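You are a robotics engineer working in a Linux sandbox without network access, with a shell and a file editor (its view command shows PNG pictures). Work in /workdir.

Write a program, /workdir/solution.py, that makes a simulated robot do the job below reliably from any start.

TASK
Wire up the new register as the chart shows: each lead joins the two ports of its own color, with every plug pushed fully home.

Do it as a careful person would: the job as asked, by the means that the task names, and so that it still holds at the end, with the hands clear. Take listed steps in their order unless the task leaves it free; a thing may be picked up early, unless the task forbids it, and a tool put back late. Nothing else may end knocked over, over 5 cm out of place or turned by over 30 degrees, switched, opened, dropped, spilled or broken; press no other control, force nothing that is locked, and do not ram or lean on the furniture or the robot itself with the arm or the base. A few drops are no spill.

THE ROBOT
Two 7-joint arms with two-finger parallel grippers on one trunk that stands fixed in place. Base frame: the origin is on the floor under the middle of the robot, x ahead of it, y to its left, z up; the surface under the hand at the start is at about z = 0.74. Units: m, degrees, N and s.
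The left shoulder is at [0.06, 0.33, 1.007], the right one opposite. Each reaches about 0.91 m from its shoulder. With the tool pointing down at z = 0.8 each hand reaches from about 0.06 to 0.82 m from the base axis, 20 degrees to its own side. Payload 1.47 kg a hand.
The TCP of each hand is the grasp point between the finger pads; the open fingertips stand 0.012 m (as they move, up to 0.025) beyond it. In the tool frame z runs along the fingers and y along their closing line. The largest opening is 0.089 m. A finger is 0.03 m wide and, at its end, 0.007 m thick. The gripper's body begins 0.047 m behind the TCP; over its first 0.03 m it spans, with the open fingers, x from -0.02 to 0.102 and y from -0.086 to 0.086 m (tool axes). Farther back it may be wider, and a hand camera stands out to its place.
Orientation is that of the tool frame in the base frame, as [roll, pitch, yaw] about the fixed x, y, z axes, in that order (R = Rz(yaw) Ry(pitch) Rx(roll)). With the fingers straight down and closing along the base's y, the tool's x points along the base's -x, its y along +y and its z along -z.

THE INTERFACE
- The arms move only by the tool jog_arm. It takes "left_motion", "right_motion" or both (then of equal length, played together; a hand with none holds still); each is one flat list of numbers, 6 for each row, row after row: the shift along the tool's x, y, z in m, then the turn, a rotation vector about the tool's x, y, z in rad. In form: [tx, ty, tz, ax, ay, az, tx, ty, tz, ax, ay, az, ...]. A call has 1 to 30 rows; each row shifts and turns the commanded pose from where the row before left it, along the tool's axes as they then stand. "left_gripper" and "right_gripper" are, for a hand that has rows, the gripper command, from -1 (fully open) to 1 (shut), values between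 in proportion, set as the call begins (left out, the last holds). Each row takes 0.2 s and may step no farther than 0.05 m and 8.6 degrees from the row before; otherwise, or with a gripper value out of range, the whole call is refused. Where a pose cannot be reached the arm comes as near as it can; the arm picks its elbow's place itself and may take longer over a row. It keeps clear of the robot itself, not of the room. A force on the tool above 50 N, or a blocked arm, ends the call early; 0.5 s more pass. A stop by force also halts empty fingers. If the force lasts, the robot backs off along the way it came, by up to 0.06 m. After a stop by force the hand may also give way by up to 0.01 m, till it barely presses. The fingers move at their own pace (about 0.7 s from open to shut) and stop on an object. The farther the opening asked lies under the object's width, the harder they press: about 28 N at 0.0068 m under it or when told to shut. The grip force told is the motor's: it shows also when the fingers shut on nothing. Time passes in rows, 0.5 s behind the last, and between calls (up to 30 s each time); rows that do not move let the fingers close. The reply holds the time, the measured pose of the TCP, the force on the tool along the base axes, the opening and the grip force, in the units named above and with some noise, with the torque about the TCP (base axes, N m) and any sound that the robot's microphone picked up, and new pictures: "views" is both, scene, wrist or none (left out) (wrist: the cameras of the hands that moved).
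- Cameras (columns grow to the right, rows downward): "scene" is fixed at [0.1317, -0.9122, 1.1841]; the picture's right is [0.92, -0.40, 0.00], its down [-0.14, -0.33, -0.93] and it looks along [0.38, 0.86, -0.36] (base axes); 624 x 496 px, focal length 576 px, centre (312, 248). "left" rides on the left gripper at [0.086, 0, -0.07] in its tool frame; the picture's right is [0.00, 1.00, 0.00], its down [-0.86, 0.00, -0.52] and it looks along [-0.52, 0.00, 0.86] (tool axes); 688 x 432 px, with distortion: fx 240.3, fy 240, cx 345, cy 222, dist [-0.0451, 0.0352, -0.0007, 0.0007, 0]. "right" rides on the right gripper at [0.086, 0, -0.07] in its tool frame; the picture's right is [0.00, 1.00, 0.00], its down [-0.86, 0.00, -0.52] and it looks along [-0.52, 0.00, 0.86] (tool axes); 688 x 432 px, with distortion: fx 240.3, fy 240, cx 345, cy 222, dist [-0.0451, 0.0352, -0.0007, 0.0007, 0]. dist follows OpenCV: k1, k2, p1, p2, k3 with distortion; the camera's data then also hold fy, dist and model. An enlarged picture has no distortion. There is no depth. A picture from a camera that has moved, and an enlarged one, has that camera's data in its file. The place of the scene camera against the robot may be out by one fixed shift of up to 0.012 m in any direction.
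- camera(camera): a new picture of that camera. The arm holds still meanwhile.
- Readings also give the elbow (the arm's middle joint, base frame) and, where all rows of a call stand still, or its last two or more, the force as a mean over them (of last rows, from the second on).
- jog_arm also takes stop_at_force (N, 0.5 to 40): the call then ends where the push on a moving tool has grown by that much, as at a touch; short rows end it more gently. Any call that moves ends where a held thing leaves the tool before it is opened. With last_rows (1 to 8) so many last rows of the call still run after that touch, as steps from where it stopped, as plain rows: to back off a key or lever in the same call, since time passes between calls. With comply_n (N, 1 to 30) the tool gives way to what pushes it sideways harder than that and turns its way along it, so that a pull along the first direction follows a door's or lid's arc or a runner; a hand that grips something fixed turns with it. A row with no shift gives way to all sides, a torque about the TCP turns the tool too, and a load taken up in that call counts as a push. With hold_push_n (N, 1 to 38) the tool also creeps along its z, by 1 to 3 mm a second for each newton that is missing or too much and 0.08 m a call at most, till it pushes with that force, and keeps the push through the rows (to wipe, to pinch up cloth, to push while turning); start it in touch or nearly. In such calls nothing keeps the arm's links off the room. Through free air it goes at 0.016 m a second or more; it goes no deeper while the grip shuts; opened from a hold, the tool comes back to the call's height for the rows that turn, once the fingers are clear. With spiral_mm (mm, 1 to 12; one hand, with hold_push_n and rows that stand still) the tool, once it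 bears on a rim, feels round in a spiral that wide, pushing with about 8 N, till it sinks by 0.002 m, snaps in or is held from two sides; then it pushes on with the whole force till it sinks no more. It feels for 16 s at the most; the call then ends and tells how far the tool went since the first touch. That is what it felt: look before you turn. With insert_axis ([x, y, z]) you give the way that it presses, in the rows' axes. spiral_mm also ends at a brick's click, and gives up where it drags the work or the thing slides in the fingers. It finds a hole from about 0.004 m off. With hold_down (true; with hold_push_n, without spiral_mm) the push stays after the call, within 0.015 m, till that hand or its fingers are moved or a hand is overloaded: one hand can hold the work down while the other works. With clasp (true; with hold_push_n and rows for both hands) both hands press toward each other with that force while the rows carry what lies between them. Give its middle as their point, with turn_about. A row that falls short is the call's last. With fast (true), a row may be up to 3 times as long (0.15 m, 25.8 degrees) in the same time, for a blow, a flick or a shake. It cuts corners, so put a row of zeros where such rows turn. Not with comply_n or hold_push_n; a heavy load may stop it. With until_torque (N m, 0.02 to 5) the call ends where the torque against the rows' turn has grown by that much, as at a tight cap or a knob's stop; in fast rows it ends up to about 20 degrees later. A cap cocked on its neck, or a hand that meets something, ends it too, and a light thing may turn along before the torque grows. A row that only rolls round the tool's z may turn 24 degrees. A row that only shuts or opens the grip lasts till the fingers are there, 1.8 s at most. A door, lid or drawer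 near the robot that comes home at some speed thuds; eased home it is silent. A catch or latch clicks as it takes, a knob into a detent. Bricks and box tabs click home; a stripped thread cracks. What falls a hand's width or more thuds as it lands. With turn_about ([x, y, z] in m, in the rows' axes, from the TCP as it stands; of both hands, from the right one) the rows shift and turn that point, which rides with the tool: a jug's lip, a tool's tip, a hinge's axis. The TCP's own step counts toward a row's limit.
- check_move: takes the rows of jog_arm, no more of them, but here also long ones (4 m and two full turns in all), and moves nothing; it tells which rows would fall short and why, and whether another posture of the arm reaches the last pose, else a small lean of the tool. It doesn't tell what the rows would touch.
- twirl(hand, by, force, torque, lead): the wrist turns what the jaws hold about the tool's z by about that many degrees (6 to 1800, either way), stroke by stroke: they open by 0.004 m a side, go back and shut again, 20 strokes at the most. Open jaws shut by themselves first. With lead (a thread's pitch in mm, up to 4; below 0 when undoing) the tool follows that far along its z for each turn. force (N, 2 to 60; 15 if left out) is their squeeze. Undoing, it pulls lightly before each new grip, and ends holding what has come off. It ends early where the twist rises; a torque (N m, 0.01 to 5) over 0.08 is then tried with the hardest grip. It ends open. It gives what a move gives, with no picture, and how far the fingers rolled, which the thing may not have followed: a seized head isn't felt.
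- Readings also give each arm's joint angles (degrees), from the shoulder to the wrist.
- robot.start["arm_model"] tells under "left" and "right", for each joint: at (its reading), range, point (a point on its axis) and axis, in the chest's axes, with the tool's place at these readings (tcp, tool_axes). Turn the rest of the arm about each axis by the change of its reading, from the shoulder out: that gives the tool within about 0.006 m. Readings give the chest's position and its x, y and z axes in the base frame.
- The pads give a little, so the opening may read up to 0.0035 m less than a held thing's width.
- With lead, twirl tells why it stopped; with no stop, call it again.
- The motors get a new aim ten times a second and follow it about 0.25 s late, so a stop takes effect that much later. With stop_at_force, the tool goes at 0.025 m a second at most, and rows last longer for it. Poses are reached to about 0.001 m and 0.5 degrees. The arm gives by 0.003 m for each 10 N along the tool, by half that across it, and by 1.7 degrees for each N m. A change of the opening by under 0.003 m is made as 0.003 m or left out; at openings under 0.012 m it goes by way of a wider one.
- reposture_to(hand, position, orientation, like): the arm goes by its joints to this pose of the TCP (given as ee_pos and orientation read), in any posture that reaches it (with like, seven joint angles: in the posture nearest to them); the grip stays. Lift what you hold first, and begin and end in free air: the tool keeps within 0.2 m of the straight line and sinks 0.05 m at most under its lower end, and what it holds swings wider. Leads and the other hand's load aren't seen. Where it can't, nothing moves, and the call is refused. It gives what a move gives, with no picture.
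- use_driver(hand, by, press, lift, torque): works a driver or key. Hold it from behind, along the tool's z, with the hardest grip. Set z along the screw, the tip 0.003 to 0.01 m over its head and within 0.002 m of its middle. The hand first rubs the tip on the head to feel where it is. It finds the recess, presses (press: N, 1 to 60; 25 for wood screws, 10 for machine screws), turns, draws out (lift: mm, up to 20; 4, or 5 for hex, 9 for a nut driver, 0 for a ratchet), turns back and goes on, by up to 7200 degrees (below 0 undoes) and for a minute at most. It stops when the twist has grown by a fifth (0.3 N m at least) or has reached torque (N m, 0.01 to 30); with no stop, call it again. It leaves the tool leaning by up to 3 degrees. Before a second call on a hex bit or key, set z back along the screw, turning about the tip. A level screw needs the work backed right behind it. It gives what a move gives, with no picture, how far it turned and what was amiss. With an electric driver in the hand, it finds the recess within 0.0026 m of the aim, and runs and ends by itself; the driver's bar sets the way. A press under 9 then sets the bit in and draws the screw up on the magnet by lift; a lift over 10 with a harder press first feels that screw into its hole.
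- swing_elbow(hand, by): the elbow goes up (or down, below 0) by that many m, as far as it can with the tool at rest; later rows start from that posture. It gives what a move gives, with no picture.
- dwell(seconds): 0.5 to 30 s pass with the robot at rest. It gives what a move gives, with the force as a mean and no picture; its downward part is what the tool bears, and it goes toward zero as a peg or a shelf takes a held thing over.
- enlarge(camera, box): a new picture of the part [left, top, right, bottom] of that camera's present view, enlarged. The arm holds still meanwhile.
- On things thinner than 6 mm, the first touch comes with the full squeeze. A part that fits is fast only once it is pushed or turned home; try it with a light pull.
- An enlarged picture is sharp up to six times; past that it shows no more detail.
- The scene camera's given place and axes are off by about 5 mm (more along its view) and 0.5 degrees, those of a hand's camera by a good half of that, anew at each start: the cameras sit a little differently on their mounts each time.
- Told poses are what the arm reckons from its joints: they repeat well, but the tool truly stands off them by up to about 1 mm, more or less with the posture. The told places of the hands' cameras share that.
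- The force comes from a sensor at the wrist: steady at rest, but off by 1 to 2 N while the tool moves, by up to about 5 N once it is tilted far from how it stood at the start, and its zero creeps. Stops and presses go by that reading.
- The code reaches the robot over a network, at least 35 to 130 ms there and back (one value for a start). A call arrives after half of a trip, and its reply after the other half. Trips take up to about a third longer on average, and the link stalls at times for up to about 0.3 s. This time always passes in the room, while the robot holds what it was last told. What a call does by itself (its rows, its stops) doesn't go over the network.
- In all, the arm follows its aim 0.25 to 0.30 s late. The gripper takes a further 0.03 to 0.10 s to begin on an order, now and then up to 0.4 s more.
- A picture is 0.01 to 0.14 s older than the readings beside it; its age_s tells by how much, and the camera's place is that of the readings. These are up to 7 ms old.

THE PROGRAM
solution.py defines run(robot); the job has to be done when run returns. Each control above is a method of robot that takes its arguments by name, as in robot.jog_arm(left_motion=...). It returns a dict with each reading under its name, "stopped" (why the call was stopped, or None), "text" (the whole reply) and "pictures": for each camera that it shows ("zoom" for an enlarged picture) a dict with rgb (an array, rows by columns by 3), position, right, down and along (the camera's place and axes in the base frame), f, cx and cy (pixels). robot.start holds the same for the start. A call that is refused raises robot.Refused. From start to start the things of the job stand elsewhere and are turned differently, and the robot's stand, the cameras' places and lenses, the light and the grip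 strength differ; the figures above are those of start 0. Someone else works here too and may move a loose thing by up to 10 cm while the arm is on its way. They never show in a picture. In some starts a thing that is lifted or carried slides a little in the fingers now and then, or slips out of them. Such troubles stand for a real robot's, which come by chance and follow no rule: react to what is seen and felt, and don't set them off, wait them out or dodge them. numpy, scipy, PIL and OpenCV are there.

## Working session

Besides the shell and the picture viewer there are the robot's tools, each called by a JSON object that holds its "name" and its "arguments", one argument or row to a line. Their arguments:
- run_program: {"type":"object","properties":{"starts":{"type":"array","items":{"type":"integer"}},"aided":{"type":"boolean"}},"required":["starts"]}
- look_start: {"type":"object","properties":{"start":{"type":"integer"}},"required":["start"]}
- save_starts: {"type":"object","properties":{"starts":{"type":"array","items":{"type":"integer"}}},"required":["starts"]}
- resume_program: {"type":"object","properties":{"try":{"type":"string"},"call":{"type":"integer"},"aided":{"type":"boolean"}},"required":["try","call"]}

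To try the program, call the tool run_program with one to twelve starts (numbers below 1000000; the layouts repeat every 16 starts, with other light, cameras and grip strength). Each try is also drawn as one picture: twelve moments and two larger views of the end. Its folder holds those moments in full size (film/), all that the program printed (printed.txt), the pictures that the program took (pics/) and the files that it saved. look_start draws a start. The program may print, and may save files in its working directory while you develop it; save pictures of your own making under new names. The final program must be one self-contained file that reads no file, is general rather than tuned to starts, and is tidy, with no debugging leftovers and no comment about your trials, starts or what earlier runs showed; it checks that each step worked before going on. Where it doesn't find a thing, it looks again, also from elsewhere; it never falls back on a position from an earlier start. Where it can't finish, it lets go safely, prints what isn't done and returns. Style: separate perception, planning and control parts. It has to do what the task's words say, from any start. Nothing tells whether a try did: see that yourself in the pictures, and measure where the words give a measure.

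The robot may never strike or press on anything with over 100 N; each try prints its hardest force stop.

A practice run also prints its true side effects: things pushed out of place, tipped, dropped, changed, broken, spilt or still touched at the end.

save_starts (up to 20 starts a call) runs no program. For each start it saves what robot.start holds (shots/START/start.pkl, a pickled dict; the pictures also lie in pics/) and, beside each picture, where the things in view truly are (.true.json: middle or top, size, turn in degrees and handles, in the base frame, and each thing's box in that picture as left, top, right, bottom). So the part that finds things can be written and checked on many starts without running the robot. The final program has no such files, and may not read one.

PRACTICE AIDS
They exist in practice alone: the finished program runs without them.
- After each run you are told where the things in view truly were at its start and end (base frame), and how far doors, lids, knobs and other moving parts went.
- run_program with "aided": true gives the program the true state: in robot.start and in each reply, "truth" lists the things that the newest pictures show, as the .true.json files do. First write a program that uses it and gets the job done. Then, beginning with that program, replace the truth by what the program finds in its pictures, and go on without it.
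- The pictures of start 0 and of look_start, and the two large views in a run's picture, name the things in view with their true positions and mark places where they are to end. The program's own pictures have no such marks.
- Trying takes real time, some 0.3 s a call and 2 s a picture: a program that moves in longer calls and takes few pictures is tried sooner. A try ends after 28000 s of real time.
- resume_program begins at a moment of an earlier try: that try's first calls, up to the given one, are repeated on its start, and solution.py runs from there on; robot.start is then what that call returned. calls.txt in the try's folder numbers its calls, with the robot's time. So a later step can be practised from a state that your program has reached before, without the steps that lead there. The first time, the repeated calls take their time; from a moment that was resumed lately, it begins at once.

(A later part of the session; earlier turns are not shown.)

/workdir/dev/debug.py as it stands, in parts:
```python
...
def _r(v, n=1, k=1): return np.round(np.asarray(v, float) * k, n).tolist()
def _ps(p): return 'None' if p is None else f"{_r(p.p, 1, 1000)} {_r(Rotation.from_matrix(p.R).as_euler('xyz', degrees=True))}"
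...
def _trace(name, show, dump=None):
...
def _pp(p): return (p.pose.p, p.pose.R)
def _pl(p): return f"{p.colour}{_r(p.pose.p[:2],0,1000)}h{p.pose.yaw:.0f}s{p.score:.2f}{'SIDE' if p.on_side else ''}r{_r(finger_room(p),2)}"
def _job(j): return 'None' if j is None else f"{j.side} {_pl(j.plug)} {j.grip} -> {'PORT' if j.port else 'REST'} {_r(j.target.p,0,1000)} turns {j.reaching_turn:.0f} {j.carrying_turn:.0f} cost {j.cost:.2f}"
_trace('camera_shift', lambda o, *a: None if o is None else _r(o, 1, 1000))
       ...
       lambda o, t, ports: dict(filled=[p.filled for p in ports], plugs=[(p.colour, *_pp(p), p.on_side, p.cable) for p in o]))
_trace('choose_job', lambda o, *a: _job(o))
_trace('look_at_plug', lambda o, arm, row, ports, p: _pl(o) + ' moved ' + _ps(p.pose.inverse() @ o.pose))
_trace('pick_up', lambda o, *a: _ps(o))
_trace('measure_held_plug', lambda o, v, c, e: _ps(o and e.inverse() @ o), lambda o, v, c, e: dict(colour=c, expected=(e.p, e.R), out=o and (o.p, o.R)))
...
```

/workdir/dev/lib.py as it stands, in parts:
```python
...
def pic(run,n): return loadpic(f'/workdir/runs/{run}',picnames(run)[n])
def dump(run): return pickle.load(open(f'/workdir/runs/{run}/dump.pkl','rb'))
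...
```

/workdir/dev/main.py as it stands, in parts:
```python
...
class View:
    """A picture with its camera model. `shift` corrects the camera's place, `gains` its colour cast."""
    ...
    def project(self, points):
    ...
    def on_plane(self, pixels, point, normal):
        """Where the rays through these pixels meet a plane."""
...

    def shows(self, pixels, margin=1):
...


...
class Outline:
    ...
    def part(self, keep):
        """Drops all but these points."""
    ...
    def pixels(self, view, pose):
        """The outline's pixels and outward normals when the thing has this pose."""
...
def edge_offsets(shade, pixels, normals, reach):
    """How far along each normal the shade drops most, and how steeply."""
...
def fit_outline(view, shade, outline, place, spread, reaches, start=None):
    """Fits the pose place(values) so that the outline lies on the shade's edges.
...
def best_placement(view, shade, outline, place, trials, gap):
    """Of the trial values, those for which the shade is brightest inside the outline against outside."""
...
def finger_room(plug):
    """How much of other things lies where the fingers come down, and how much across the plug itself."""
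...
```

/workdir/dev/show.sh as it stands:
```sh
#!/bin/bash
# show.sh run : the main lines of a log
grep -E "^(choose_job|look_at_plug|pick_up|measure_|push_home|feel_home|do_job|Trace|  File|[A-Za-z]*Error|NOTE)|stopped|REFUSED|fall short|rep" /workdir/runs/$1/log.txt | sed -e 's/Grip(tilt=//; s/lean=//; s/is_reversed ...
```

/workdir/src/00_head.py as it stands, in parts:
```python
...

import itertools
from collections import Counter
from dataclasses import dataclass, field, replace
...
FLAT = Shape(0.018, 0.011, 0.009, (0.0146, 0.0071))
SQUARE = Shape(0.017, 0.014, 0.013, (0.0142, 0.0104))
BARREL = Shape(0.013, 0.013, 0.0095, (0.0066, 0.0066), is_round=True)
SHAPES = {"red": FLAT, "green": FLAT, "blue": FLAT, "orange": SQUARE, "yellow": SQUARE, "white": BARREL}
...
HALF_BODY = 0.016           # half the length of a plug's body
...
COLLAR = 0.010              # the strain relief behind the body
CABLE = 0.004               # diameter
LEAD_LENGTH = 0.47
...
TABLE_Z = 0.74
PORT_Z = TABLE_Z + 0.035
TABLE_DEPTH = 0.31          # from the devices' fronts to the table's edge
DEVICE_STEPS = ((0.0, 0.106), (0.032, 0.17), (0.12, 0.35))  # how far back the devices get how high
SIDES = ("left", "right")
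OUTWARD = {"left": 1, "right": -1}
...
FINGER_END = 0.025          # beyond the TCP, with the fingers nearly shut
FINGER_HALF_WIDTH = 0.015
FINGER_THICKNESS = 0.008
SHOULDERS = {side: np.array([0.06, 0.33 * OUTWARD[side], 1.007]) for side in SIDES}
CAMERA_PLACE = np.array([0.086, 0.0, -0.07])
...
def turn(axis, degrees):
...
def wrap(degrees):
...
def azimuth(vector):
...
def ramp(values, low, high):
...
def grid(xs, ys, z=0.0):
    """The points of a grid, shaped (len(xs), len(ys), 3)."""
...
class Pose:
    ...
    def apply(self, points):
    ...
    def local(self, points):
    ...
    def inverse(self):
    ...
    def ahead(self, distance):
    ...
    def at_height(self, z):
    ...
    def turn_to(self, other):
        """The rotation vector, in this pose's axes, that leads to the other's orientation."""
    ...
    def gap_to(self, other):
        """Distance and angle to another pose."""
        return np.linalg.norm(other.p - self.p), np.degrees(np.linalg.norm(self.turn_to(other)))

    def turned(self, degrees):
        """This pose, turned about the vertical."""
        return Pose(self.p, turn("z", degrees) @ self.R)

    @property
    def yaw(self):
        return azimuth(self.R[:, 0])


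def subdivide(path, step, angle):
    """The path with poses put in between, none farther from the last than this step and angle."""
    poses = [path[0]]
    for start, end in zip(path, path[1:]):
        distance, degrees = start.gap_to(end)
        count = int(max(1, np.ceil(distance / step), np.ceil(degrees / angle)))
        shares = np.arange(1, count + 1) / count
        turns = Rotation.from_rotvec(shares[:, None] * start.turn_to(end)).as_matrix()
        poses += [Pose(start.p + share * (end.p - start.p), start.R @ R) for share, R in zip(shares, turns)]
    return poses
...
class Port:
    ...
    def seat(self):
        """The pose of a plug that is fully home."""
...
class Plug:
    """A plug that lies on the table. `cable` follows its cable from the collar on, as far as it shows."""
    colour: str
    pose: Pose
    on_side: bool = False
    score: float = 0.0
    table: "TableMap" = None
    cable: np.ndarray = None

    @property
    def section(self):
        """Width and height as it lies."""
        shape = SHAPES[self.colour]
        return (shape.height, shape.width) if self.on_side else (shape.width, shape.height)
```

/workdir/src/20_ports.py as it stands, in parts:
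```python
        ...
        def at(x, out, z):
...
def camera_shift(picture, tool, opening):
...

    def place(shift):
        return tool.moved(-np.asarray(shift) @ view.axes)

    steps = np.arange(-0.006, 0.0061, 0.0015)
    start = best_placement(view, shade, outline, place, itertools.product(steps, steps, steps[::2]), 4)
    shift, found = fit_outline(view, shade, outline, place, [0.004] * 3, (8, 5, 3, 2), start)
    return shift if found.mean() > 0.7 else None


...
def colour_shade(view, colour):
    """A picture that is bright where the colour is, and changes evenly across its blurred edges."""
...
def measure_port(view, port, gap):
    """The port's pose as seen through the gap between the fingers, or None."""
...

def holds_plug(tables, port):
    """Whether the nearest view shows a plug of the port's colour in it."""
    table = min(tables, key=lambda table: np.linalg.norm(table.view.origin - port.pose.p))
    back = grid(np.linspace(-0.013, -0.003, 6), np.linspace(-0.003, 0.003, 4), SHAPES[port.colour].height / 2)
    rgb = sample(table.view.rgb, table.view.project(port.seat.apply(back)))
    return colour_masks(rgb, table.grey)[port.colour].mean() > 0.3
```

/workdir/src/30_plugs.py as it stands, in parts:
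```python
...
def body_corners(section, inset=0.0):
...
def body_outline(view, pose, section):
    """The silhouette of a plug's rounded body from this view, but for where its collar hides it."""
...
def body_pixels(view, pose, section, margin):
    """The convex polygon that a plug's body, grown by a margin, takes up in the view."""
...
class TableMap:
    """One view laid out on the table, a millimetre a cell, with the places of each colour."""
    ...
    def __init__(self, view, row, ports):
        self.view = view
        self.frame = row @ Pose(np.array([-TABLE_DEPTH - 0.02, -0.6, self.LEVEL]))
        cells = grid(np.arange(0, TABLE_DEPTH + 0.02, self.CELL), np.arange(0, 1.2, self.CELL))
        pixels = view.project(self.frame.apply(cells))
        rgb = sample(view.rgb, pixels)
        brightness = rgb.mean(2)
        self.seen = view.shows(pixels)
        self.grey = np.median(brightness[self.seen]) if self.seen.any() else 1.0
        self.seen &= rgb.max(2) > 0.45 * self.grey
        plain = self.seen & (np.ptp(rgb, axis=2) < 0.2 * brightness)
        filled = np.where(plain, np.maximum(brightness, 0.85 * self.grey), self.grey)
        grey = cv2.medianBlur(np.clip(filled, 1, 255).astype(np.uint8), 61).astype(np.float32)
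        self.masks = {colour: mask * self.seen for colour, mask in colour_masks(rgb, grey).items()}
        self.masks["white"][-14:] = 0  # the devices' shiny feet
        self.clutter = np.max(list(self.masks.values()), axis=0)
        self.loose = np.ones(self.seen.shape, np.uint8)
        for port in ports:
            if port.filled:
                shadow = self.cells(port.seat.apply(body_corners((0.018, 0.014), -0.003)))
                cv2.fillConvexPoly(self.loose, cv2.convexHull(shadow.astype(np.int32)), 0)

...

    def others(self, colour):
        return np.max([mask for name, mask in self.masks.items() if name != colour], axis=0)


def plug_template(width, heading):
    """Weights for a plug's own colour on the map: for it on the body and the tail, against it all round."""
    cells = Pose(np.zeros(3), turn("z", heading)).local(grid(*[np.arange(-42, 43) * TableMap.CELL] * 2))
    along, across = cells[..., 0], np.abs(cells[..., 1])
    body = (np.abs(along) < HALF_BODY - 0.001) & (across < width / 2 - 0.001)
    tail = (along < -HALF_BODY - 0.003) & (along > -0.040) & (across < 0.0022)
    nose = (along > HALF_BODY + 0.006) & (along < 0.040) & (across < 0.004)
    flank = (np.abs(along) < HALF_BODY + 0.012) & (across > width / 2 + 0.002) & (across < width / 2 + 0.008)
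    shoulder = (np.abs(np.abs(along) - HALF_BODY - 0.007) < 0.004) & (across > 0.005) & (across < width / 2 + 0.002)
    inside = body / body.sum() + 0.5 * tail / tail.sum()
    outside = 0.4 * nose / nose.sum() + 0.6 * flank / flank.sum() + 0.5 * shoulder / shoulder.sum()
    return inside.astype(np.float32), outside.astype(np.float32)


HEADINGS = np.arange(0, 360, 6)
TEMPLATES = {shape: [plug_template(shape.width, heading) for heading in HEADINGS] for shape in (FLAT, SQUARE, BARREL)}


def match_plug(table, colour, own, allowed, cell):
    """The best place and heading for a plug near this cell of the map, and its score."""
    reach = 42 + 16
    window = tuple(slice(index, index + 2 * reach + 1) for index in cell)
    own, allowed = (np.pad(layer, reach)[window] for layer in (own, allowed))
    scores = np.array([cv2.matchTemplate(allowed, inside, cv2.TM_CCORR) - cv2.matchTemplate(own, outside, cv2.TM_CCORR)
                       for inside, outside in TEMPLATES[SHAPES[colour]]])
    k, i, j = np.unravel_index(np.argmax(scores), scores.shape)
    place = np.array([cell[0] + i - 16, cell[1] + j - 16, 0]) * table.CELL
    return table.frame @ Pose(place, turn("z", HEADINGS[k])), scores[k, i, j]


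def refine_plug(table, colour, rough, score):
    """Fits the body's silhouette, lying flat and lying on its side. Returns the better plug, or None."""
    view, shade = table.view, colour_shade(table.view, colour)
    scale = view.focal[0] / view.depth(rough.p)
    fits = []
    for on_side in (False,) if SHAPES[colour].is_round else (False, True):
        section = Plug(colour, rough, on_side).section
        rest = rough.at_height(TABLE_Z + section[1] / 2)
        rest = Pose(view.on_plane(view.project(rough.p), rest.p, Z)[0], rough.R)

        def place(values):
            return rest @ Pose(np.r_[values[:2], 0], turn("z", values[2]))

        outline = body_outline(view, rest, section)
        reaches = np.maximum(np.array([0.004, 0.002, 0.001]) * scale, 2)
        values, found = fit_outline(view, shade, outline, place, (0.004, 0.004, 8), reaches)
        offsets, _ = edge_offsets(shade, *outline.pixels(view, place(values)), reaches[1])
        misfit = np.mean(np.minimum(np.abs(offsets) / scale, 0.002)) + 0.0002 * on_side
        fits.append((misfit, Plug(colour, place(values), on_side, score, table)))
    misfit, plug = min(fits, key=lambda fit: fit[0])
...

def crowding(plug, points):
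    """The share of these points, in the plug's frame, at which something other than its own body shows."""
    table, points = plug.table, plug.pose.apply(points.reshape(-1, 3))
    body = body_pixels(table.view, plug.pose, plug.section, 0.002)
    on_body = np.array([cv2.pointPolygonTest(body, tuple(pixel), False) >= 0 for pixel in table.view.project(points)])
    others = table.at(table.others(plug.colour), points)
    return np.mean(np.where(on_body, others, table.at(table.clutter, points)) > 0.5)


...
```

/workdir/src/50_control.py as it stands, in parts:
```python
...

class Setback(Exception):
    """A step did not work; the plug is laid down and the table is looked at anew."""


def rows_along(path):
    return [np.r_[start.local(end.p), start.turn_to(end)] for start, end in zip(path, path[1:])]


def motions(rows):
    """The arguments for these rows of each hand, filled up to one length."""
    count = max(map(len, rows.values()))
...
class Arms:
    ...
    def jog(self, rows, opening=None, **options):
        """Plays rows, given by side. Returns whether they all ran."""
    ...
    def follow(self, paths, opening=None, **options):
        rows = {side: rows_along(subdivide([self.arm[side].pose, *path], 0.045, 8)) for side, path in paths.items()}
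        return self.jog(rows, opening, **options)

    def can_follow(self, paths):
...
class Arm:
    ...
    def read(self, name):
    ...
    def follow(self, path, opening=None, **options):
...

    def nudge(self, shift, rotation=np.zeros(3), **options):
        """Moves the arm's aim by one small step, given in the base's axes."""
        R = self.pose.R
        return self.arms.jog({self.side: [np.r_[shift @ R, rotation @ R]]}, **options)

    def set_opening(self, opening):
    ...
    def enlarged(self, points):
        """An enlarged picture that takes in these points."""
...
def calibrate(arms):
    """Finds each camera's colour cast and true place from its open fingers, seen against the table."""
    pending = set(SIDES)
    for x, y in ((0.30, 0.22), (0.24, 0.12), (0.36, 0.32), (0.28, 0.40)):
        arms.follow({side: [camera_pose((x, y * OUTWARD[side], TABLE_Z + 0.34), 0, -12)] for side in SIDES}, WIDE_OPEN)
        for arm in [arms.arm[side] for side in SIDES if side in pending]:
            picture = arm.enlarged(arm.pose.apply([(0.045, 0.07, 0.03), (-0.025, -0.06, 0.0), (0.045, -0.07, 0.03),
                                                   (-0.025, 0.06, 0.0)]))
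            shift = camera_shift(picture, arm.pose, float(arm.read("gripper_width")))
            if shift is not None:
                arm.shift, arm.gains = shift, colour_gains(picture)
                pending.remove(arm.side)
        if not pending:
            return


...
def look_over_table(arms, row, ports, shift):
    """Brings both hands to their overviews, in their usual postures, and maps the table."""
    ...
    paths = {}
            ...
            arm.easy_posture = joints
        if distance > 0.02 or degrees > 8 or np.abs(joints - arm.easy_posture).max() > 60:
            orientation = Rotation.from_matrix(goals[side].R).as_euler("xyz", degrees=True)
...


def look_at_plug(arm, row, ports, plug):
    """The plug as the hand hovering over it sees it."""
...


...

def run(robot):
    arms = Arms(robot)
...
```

View /tmp/a.png

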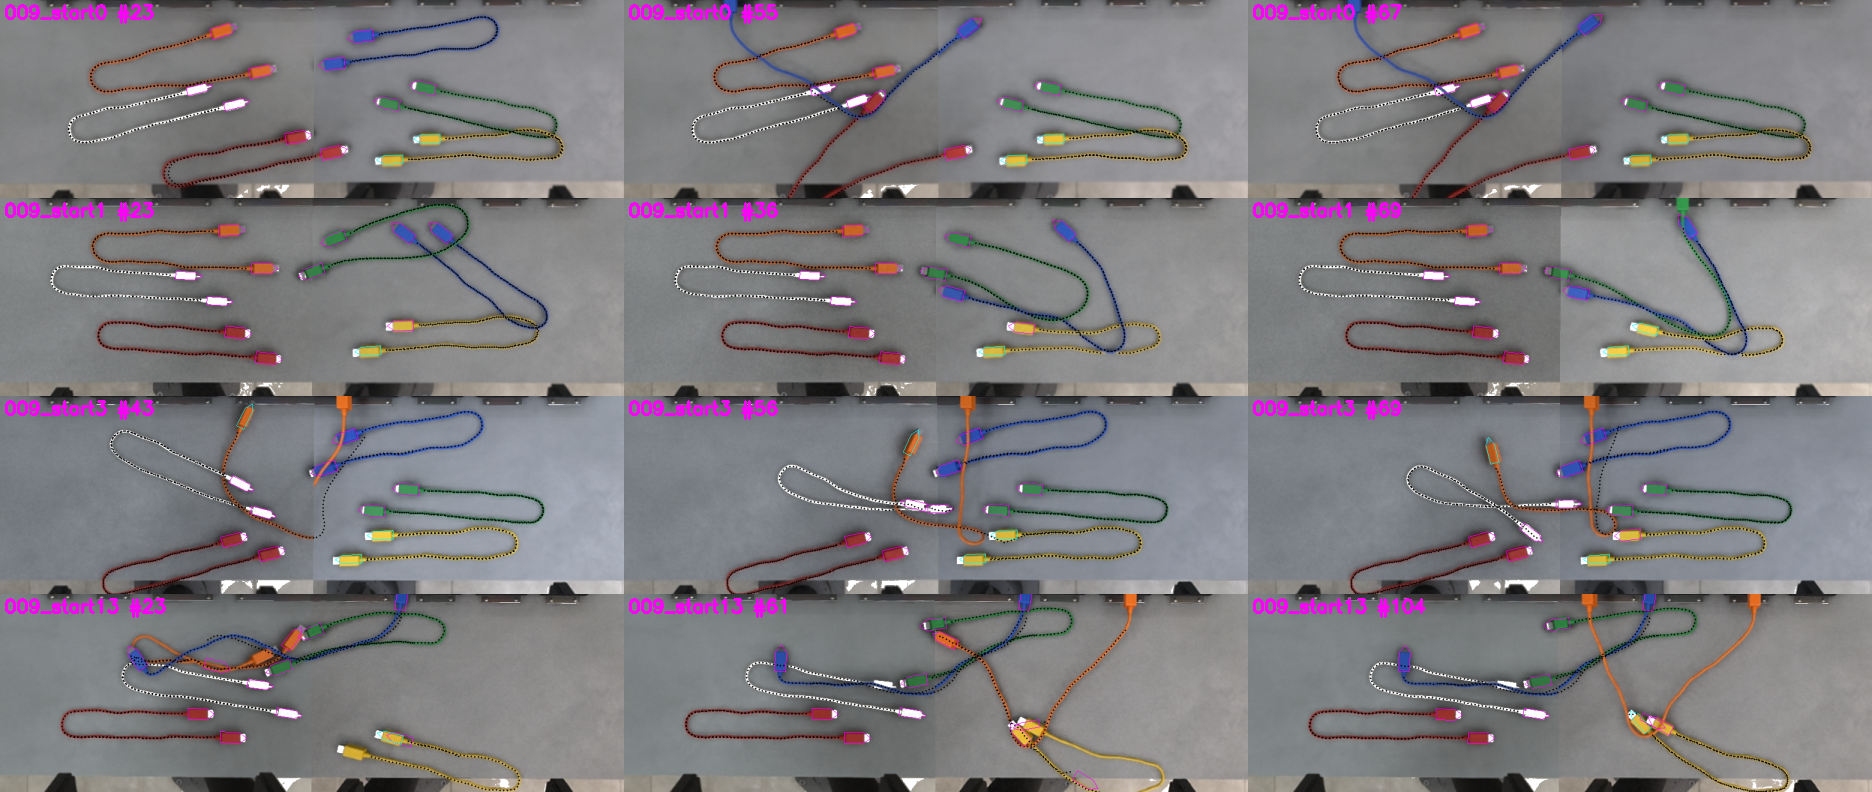

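View /workdir/runs/009_start13/film.png

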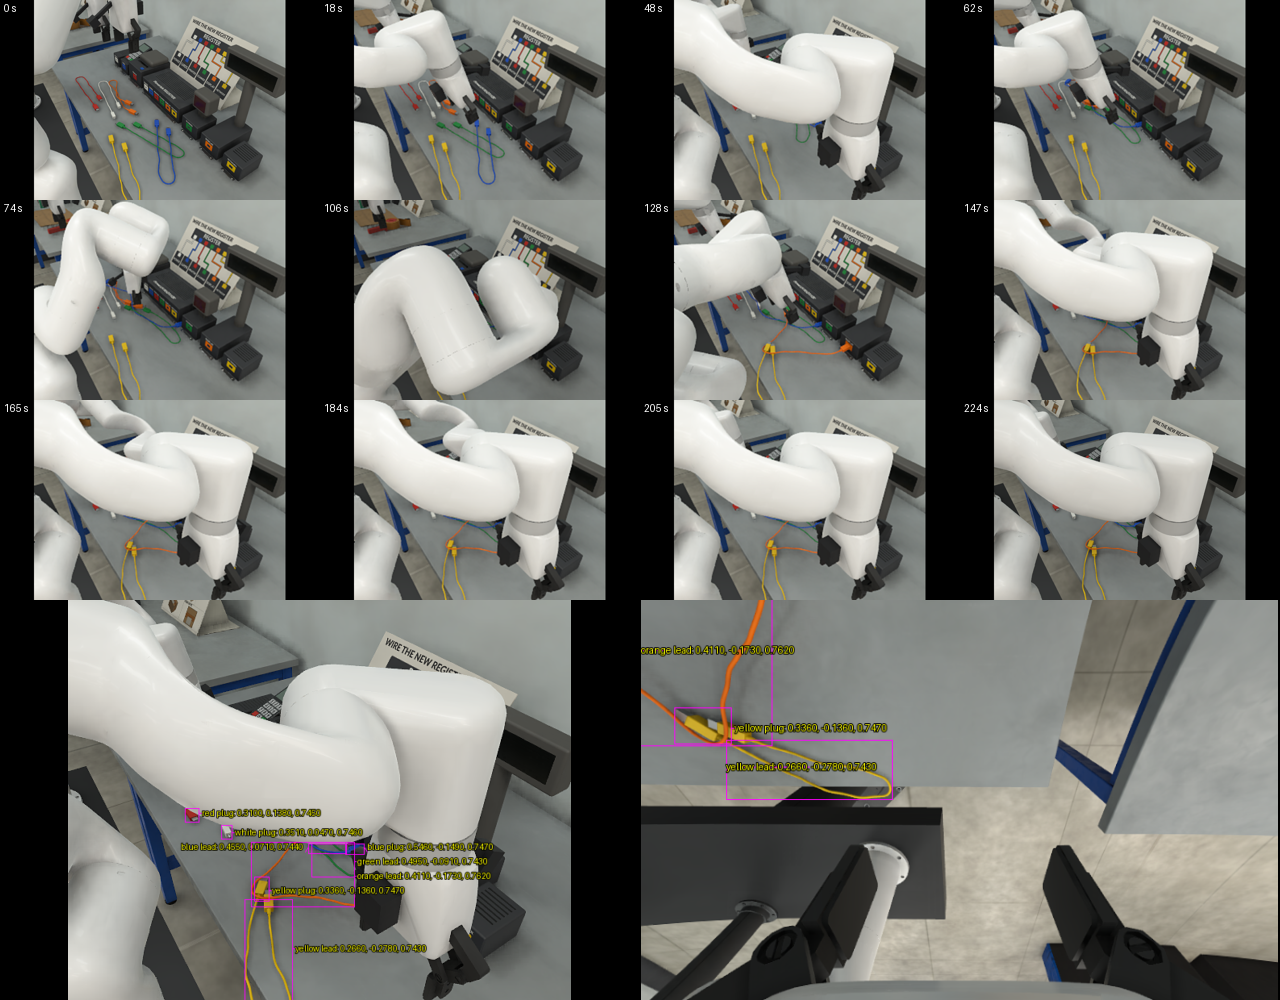

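View /tmp/a.png

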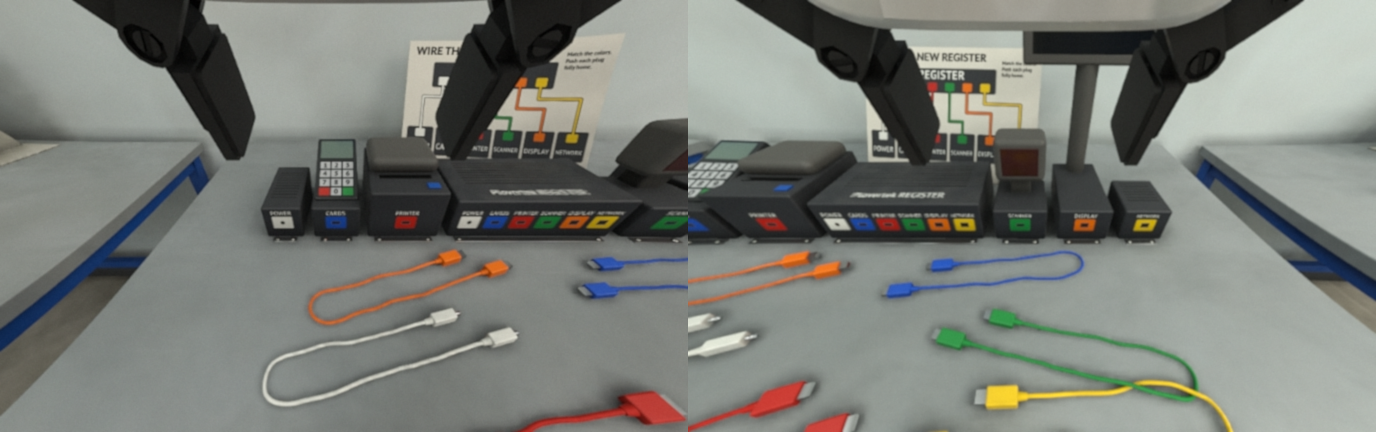

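```bash
cd /workdir; python - <<'E'
s=open('src/00_head.py').read()
s=s.replace('''    """A plug that lies on the table. `cable` follows its cable from the collar on, as far as it shows."""
''','''    """A plug that lies on the table. `cable` follows its cable from the collar on, as far as it shows.

    Of a hidden plug only the cable shows, and its pose is a guess.
    """
''').replace('''    cable: np.ndarray = None
''','''    cable: np.ndarray = None
    is_hidden: bool = False
''').replace("    score: float = 0.0\n","").replace("import itertools\n","import functools\nimport itertools\n")
open('src/00_head.py','w').write(s)

s=open('src/20_ports.py').read()
s=s.replace('''    def place(shift):
        return port.pose @ Pose(np.asarray(shift))

    steps = np.arange(-0.007, 0.0071, 0.0007)
    start = best_placement(view, shade, outline, place, itertools.product(steps, steps, [0.0]), 2.5)
    shift, found = fit_outline(view, shade, outline, place, (0.004, 0.004, 0.0003), (4, 3, 2), start)
    return place(shift) if found[2:].mean() > 0.45 and found[:2].max() > 0.5 else None
''','''    def place(values):
        depth, across, growth = values
        return port.pose @ Pose(np.array([depth, across, 0]), (1 + growth) * np.eye(3))

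    steps = np.arange(-0.007, 0.0071, 0.0007)
    start = best_placement(view, shade, outline, place, itertools.product(steps, steps, [0.0]), 2.5)
    values, found = fit_outline(view, shade, outline, place, (0.004, 0.004, 0.01), (4, 3, 2), start)
    return place(values * (1, 1, 0)) if found[2:].mean() > 0.45 and found[:2].max() > 0.5 else None
''')
open('src/20_ports.py','w').write(s)
s=open('src/00_head.py').read().replace("PORT_Z = TABLE_Z + 0.035","PORT_Z = TABLE_Z + 0.0357"); open('src/00_head.py','w').write(s)

s=open('src/30_plugs.py').read()
head=s[:s.index('def plug_template')]
head=head.replace('''        self.masks["white"][-14:] = 0  # the devices' shiny feet
''','''        self.masks["white"][:22] = 0  # the floor
        self.masks["white"][-14:] = 0  # the devices' shiny feet
''').replace('''    def others(self, colour):
        return np.max([mask for name, mask in self.masks.items() if name != colour], axis=0)
''','''    def place_of(self, cell):
        return self.frame.apply(np.r_[cell, 0] * self.CELL)


def nearest_table(tables, point):
    return min(tables, key=lambda table: np.linalg.norm(table.view.origin - point))
''').replace('''        self.loose = np.ones''','''        self.others = {colour: np.max([mask for name, mask in self.masks.items() if name != colour], axis=0)
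                       for colour in SHAPES}
        self.loose = np.ones''').replace('''(0.018, 0.014), -0.003)))''','''(0.018, 0.014), -0.005)))''')
tail='''def plug_template(width, heading):
    """Weights for a plug's own colour, 2 mm a cell: for it on the body and the tail, against it all round."""
    cells = Pose(np.zeros(3), turn("z", heading)).local(grid(*[(np.arange(86) - 42.5) * TableMap.CELL] * 2))
    along, across = cells[..., 0], np.abs(cells[..., 1])
    body = (np.abs(along) < HALF_BODY - 0.001) & (across < width / 2 - 0.001)
    tail = (along < -HALF_BODY - 0.003) & (along > -0.040) & (across < 0.0022)
    nose = (along > HALF_BODY + 0.006) & (along < 0.040) & (across < 0.004)
    flank = (np.abs(along) < HALF_BODY + 0.012) & (across > width / 2 + 0.002) & (across < width / 2 + 0.008)
    shoulder = (np.abs(np.abs(along) - HALF_BODY - 0.007) < 0.004) & (across > 0.005) & (across < width / 2 + 0.002)
    inside = body / body.sum() + 0.5 * tail / tail.sum()
    outside = 0.4 * nose / nose.sum() + 0.6 * flank / flank.sum() + 0.5 * shoulder / shoulder.sum()
    return 4 * halved(inside), 4 * halved(outside)


def halved(layer):
    return cv2.resize(layer.astype(np.float32), None, fx=0.5, fy=0.5, interpolation=cv2.INTER_AREA)


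HEADINGS = np.arange(0, 360, 8)
TEMPLATES = {shape: [plug_template(shape.width, heading) for heading in HEADINGS] for shape in (FLAT, SQUARE, BARREL)}


def match_plug(table, colour, own, allowed, cell):
    """The score and the pose of the best fit of a plug near this cell of the map."""
    search, reach = 16, 16 + 43
    window = tuple(slice(index, index + 2 * reach) for index in cell)
    own, allowed = (halved(np.pad(layer, reach)[window]) for layer in (own, allowed))
    scores = np.array([cv2.matchTemplate(allowed, inside, cv2.TM_CCORR) - cv2.matchTemplate(own, outside, cv2.TM_CCORR)
                       for inside, outside in TEMPLATES[SHAPES[colour]]])
    k, *shift = np.unravel_index(np.argmax(scores), scores.shape)
    return scores.max(), Pose(table.place_of(cell + 2 * np.array(shift) - search - 0.5), table.frame.turned(HEADINGS[k]).R)


def plug_candidates(table, colour):
    """Scores and rough poses of what looks like a loose plug of this colour, even if a cable crosses it."""
    own = table.masks[colour] * table.loose
    allowed = np.maximum(own, 0.6 * table.others[colour])
    thick = cv2.GaussianBlur(own, (0, 0), 4.0)
    peaks = np.argwhere((thick == cv2.dilate(thick, np.ones((21, 21)))) & (thick > 0.62))
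    peaks = sorted(peaks, key=lambda cell: -thick[tuple(cell)])
    spots = [cell for k, cell in enumerate(peaks) if all(np.linalg.norm(cell - other) > 8 for other in peaks[:k])]
    return [match_plug(table, colour, own, allowed, cell) for cell in spots[:10]]


def refine_plug(table, colour, rough):
    """Fits the body's silhouette, lying flat and lying on its side. Returns the better plug, or None."""
    view, shade = table.view, colour_shade(table.view, colour)
    scale = view.focal[0] / view.depth(rough.p)
    fits = []
    for on_side in (False,) if SHAPES[colour].is_round else (False, True):
        section = Plug(colour, rough, on_side).section
        rest = rough.at_height(TABLE_Z + section[1] / 2)
        rest = Pose(view.on_plane(view.project(rough.p), rest.p, Z)[0], rough.R)

        def place(values):
            return rest @ Pose(np.r_[values[:2], 0], turn("z", values[2]))

        outline = body_outline(view, rest, section)
        reaches = np.maximum(np.array([0.004, 0.002, 0.001]) * scale, 2)
        values, _ = fit_outline(view, shade, outline, place, (0.004, 0.004, 8), reaches)
        offsets, _ = edge_offsets(shade, *outline.pixels(view, place(values)), reaches[1])
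        misfit = np.mean(np.minimum(np.abs(offsets) / scale, 0.002)) + 0.0002 * on_side
        fits.append((misfit, Plug(colour, place(values), on_side, table)))
    misfit, plug = min(fits, key=lambda fit: fit[0])
    return plug if misfit < 0.0014 else None


def find_plugs(tables, colour, wanted):
    """At most so many loose plugs of one colour: the surest ones, each from the nearest view."""
    sightings = [(score - np.linalg.norm(pose.p - table.view.origin), pose, table)
                 for table in tables for score, pose in plug_candidates(table, colour) if score > 0.9]
    plugs = []
    for _, pose, table in sorted(sightings, key=lambda sighting: -sighting[0]):
        if len(plugs) < wanted and all(lie_apart(pose, table, plug) for plug in plugs):
            plug = refine_plug(table, colour, pose)
            if plug:
                plug.cable = trace_cable(table, colour, plug.pose.ahead(-HALF_BODY - COLLAR))
                plugs.append(plug)
    return plugs


def lie_apart(pose, table, plug):
    """Whether a sighting is another plug than this one. Two views put the same plug a little apart."""
    along, across, _ = np.abs(plug.pose.local(pose.p))
    return along > 0.024 or across > (0.011 if table is plug.table else 0.016)


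CABLE_STEP = 0.006


def trace_cable(table, colour, start):
    """Follows a cable backward from a pose on it, also under other cables. Points are CABLE_STEP apart."""
    allowed = np.maximum(table.masks[colour], 0.4 * table.others[colour])
    points, heading = [start.at_height(TABLE_Z + CABLE / 2).p], start.yaw + 180
    bends, last_seen = np.arange(-40, 41, 4), 1
    while len(points) < min(LEAD_LENGTH / CABLE_STEP, last_seen + 8):
        angles = np.radians(heading + bends)
        ways = np.c_[np.cos(angles), np.sin(angles), np.zeros(len(angles))]
        probes = points[-1] + ways[:, None] * np.linspace(0.003, 0.014, 8)[:, None]
        scores = table.at(allowed, probes).mean(1)
        best = np.argmax(ndimage.gaussian_filter1d(scores, 1.2) - 0.15 * (bends / 40) ** 2)
        if scores[best] < 0.25:
            break
        heading += bends[best]
        points.append(points[-1] + CABLE_STEP * ways[best])
        if table.at(table.masks[colour], points[-1][None])[0] > 0.3:
            last_seen = len(points)
    return np.array(points[:last_seen])


def cable_pose(cable, index):
    """The pose on a traced cable at one of its points, heading for its first."""
    return Pose(cable[index], turn("z", azimuth(cable[max(index - 2, 0)] - cable[index + 2])))


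def find_cable(table, colour, spot, reach, angle):
    """The pose on a straight piece of cable that lies within this reach and angle of a pose, or None."""
    piece = grid(np.linspace(-0.015, 0.015, 16), (-0.0012, 0, 0.0012))
    poses = [spot @ Pose(across * Y, turn("z", degrees))
             for across in np.arange(-reach, reach + 1e-6, 0.001) for degrees in np.arange(-angle, angle + 1, 4)]
    scores = table.at(table.masks[colour], np.array([pose.apply(piece) for pose in poses])).mean((1, 2))
    best = np.flatnonzero(scores > scores.max() - 0.02)
    return poses[best[len(best) // 2]] if scores.max() > 0.6 else None


def hidden_plugs(tables, colour, known):
    """Plugs at those ends of the longest piece of a lead's cable that lie at none of the known points."""
    traces = [(np.zeros((0, 3)), None)]
    for table in tables:
        cells = np.argwhere(ndimage.binary_erosion(table.masks[colour] * table.loose > 0.6))
        for cell in cells[::len(cells) // 5 + 1]:
            seed = find_cable(table, colour, Pose(table.place_of(cell)), 0, 88)
            if seed:
                halves = trace_cable(table, colour, seed), trace_cable(table, colour, seed.turned(180))
                traces.append((np.vstack([halves[0][::-1], halves[1][1:]]), table))
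    cable, table = max(traces, key=lambda trace: len(trace[0]))
    ends = [Plug(colour, cable_pose(way, 4).ahead(0.026), False, table, way[4:], True)
            for way in (cable, cable[::-1]) if len(cable) > 15]
    gaps = [min((np.linalg.norm((end.pose.p - point)[:2]) for point in known), default=1) for end in ends]
    return [ends[k] for k in np.argsort(gaps)[::-1] if gaps[k] > 0.04]


def loose_plugs(tables, ports):
    """The plugs that are still to be plugged in."""
    plugs = []
    for colour in SHAPES:
        own = [port for port in ports if port.colour == colour]
        wanted = sum(not port.filled for port in own)
        found = find_plugs(tables, colour, wanted) if wanted else []
        if wanted and not found:
            found = hidden_plugs(tables, colour, [port.seat.p for port in own if port.filled])[:wanted]
        plugs += found
    return plugs


def crowding(plug, points):
    """The share of these points at which something other than the plug's own body shows."""
    table, points = plug.table, points.reshape(-1, 3)
    body = body_pixels(table.view, plug.pose, plug.section, 0.002)
    on_body = np.array([cv2.pointPolygonTest(body, tuple(pixel), False) >= 0 for pixel in table.view.project(points)])
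    return np.mean(np.where(on_body, table.at(table.others[plug.colour], points), table.at(table.clutter, points)) > 0.5)


def measure_held_plug(view, colour, expected):
    """The pose of the plug between the fingers, which may have slid from the expected one; or None."""
    shape, shade = SHAPES[colour], colour_shade(view, colour)

    def place(values):
        along, across, widening, lengthening = values
        return expected @ Pose(np.array([along, across, 0]), np.diag([1 + lengthening, 1 + widening, 1]))

    outline, ends = (body_outline(view, expected, (shape.width, shape.height)) for _ in range(2))
    ends.part(np.abs(ends.tangents[:, 1]) > 0.7)
    ends.part(np.abs(ends.points[:, 1]) > 0.003)
    trials = [(along, 0, 0, 0) for along in np.arange(-0.009, 0.0091, 0.0005)]
    start = best_placement(view, shade, ends, place, trials, 3)
    values, found = fit_outline(view, shade, outline, place, (0.004, 0.0005, 0.05, 0.01), (4, 3, 2), start)
    return place(values * (1, 1, 0, 0)) if found.mean() > 0.4 else None
'''
open('src/30_plugs.py','w').write(head+tail)
s=open('src/20_ports.py').read()
s=s.replace("    table = min(tables, key=lambda table: np.linalg.norm(table.view.origin - port.pose.p))\n","    table = nearest_table(tables, port.pose.p)\n")
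i=s.index('def holds_plug'); hp=s[i:]; s=s[:i].rstrip('\n')+'\n'
open('src/20_ports.py','w').write(s)
s=open('src/30_plugs.py').read().replace('def crowding(',hp.rstrip('\n')+'\n\n\ndef crowding(')
open('src/30_plugs.py','w').write(s)
E
cat > src/40_plan.py <<'E'


# ----------------------------------------------------------------------------
# Planning: poses and paths of the hand
# ----------------------------------------------------------------------------

DOWN = np.diag([-1.0, 1.0, -1.0])   # fingers down, the camera behind them
HOVER = 0.065                       # the height of the last look and of carrying
LANE = 0.10                         # this far from the devices the hand can turn freely
STAND_OFF = 0.030                   # how far before its seat a plug is lined up
DRAW = 0.05                         # how far a plug is pulled out by its cable before it is lifted
GRIP_SETBACK = 0.005                # the fingers' middle behind that of the body
SPARE_OPENING = 0.010


def camera_pose(place, heading, tilt):
    """The tool's pose that puts its camera at this place. A tilt above zero lets it look farther ahead."""
    R = turn("z", heading) @ turn("y", -tilt) @ DOWN
    return Pose(np.asarray(place) - R @ CAMERA_PLACE, R)


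def overview_pose(row, side, shift=(0.0, 0.0)):
    """The pose from which a hand sees its half of the table, with its wrist in the middle of its range."""
    place = row.apply([shift[0] - 0.135, OUTWARD[side] * (0.24 + shift[1]), 0.36])
    return camera_pose(place, row.yaw + 180, -16)


def parking_pose(side):
    return Pose(SHOULDERS[side] + (0.26, 0.17 * OUTWARD[side], 0), turn("z", 180) @ DOWN)


def hand_points(opening):
    """The hand's outermost points, in the tool's frame; the first four are the fingers' ends."""
    finger, knuckle = opening / 2 + FINGER_THICKNESS, 0.054 + 0.36 * opening
    corners = [(0.015, finger, FINGER_END), (-0.015, finger, FINGER_END), (0.02, knuckle, -0.045),
               (-0.02, knuckle, -0.045), (-0.02, knuckle, -0.075), (0.02, knuckle, -0.075), (-0.038, 0.04, -0.077),
               (-0.053, 0.03, -0.083), (-0.053, 0.03, -0.12), (0.11, 0.03, -0.06), (0.11, 0.03, -0.11)]
    return np.array([(x, sign * y, z) for x, y, z in corners for sign in (1, -1)])


def is_clear(row, tool, opening):
    """Whether the hand keeps off the devices and their feet."""
    depth, _, height = row.local(tool.apply(hand_points(opening))).T
    in_device = [(depth > back - 0.005) & (height < top + 0.003) for back, top in DEVICE_STEPS]
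    return not np.any(in_device) and np.all(depth[:4] < -0.014)


def resting_on_table(tool, opening, rise):
    """This pose, raised or lowered till the hand's lowest point is so far over the table."""
    return tool.moved((TABLE_Z + rise - tool.apply(hand_points(opening))[:, 2].min()) * Z)


def in_lane(row, tool, distance=LANE):
    """This pose, drawn back from the devices to at least that distance."""
    return tool.moved(-max(row.local(tool.p)[0] + distance, 0) * row.R[:, 0])


def swing(start, end, degrees):
    """Poses from start to end that turn the way round that is nearest to so many degrees."""
    degrees += wrap(end.yaw - start.yaw - degrees)
    count = int(abs(degrees) // 90) + 1
    shares = np.arange(1, count + 1) / count
    return [Pose(start.p + share * (end.p - start.p), end.turned((share - 1) * degrees).R) for share in shares]


@dataclass
class Grip:
    """Where and how the hand takes a plug or its cable. The x of `spot` runs toward the plug's tip."""
    spot: Pose
    width: float
    tilt: float = 0.0           # the hand leans back by this much
    is_reversed: bool = False   # the camera is on the tip's side
    rise: float = 0.0005        # of the fingers' ends over the table
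    cost: float = 0.0

    @property
    def is_on_cable(self):
        return self.width == CABLE

    @property
    def opening(self):
        return self.width + SPARE_OPENING + 0.002 * self.is_on_cable

    @property
    def tool(self):
        R = self.spot.R @ turn("z", 180 * self.is_reversed) @ turn("y", -self.tilt) @ DOWN
        return resting_on_table(Pose(self.spot.p - (FINGER_END - 0.004) * R[:, 2], R), self.opening, self.rise)


@dataclass
class Job:
    """One plug's way to `target`: the seat of its port or, if there is no port, a better place on the table."""
    plug: Plug
    grip: Grip
    target: Pose
    carrying_turn: float
    port: Port = None
    pivot: np.ndarray = None    # the lead's other plug, if that lies loose beside this one
    side: str = None
    reaching_turn: float = 0.0  # of the hand, from the overview to the grip
    cost: float = 0.0

    def end_pose(self, held):
        """Where the tool carries the plug to, given the plug's pose in its frame."""
        if self.port:
            return self.target.ahead(-STAND_OFF) @ held.inverse()
        return resting_on_table(self.target @ held.inverse(), self.grip.opening - 0.004, self.grip.rise / 4 + 0.002)

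    def approach_path(self, row, start):
        """From high over the table to the hover over the grip."""
        hover = self.grip.tool.moved(HOVER * Z)
        return swing(start, in_lane(row, hover.moved(0.04 * Z), 0.14), self.reaching_turn) + [hover]

    def lifting_path(self, start):
        """From the grip to the height of carrying. A cable is first pulled back, to get its plug free."""
        if not self.grip.is_on_cable:
            return [start.moved(HOVER * Z)]
        drawn = start.moved(0.01 * Z - DRAW * self.grip.spot.R[:, 0])
        return [start.moved(0.008 * Z), drawn, drawn.moved((HOVER - 0.025) * Z)]

    def carrying_path(self, row, lifted, end):
        """Over the other leads and down. A loop is first turned as a whole, so that its other plug stays put."""
        above = end.at_height(max(lifted.p[2], end.p[2]))
        first, last = in_lane(row, lifted), in_lane(row, above)
        turned = last
        if self.pivot is not None:
            place = self.pivot + turn("z", self.carrying_turn) @ (lifted.p - self.pivot)
            turned = in_lane(row, Pose(place, last.R))
        return [first, *swing(first, turned, self.carrying_turn), last, above, end]

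    def whole_path(self, row, start):
        """The whole way, with some turn and push to spare at the grip and at the target."""
        tool = self.grip.tool
        lifting, end = self.lifting_path(tool), self.end_pose(tool.inverse() @ self.plug.pose)
        beyond = end.moved((STAND_OFF + 0.015) * self.target.R[:, 0]) if self.port else end
        return [*self.approach_path(row, start), tool.turned(4 * np.sign(self.reaching_turn)), *lifting,
                *self.carrying_path(row, lifting[-1], end), beyond.turned(4 * np.sign(self.reaching_turn + self.carrying_turn))]


# ----------------------------------------------------------------------------
# Planning: grips and places
# ----------------------------------------------------------------------------

ROLL = 52               # a plug that is laid down at this lean falls off its side
BLOCKED = 2.0           # a grip that costs this much for what lies in its way is not tried


def obstruction(plug, grip):
    """The cost of what lies where the fingers come down, and across what they are to grip."""
    along = np.arange(-FINGER_HALF_WIDTH, FINGER_HALF_WIDTH + 0.004, 0.002)
    beside = np.arange(max(grip.width / 2 + 0.002, 0.006), grip.opening / 2 + FINGER_THICKNESS, 0.0015)
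    spot = grip.spot.at_height(TABLE_Z)
    top = grid(along, np.linspace(-0.3, 0.3, 4) * grip.width, CABLE if grip.is_on_cable else plug.section[1])
    across = np.mean(plug.table.at(plug.table.others[plug.colour], spot.apply(top)) > 0.5)
    return 6 * crowding(plug, spot.apply(grid(along, np.r_[beside, -beside], CABLE / 2))) + 25 * across


def body_grip(plug, **style):
    return Grip(plug.pose.ahead(-GRIP_SETBACK), SHAPES[plug.colour].width, **style)


def usable(row, plug, grips):
    """Those of the grips that the hand has room for, with the cost of what lies in their way."""
    for grip in grips:
        poses = Job(plug, grip, None, 0).lifting_path(grip.tool) + [grip.tool.moved(rise * Z) for rise in (0, 0.03, HOVER)]
        if all(is_clear(row, pose, grip.opening) for pose in poses) and (cost := obstruction(plug, grip)) < BLOCKED:
            yield replace(grip, cost=grip.cost + cost)


def inserting_grips(plug):
    return [] if plug.is_hidden else [body_grip(plug, tilt=5), body_grip(plug, tilt=13, cost=0.4)]


def rolling_grips(plug):
    return [body_grip(plug, is_reversed=is_reversed, rise=0.008) for is_reversed in (False, True)]


def moving_grips(row, plug):
    """Grips on the body, and on the cable wherever that lies on the table."""
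    grips = [] if plug.is_hidden else [body_grip(plug)]
    for index in (4, 6, 8, 11, 14, 18, 22, 27, 32):
        if index + 2 < len(plug.cable) and row.local(plug.cable[index])[0] > 0.015 - TABLE_DEPTH:
            grips.append(Grip(cable_pose(plug.cable, index), CABLE, rise=-0.0015, cost=0.2 + 0.04 * index))
    return grips + [replace(grip, is_reversed=True, cost=grip.cost + 0.2) for grip in grips]


def mate_of(thing, things):
    return next((other for other in things if other.colour == thing.colour and other is not thing), None)


def port_side(port, ports):
    """1 for the left one of a colour's two ports, -1 for the right one."""
    return 1 if port.pose.p[1] > mate_of(port, ports).pose.p[1] else -1


def end_side(plug, plugs):
    """1 if the plug is the left end of its lead's loop, looking the way that it points, else -1."""
    def leftness(end, other):
        headings = np.unwrap(azimuth(np.diff(end.cable, axis=0)), period=360)
        bend = np.clip((headings[-1] - headings[0]) / 150, -1, 1) if len(headings) else 0
        return bend - (np.clip(end.pose.local(other.pose.p)[1] / 0.03, -1, 1) if other else 0)

    mate = mate_of(plug, plugs)
    return 1 if leftness(plug, mate) > (leftness(mate, plug) if mate else 0) else -1


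def port_for(plug, plugs, ports):
    """The plug's port: the one that is left, or the one on its own side of the loop."""
    free = [port for port in ports if port.colour == plug.colour and not port.filled]
    return max(free, key=lambda port: port_side(port, ports) * end_side(plug, plugs))


def turn_into(port, ports, pose):
    """The turn that lines a plug up with its port and leaves the lead in a plain loop."""
    bias = 45 * port_side(port, ports)
    return -(wrap(pose.yaw - port.pose.yaw - bias) + bias)


def strain(side, tool, turned):
    """How near a pose, turned so far from the overview, is to the arm's limits; from 1 on it is beyond them."""
    reach = tool.p - 0.25 * tool.R[:, 2] - SHOULDERS[side]
    wrist = abs(azimuth(reach) - 12 * OUTWARD[side] - turned)
    return max(0, (wrist - 165) / 75, (np.linalg.norm(reach[:2]) - 0.60) / 0.15)


def with_hands(row, job):
    """A job as either hand could do it, the easiest way first, but for what is plainly out of reach."""
    start = job.grip.tool
    end = job.end_pose(start.inverse() @ job.plug.pose)
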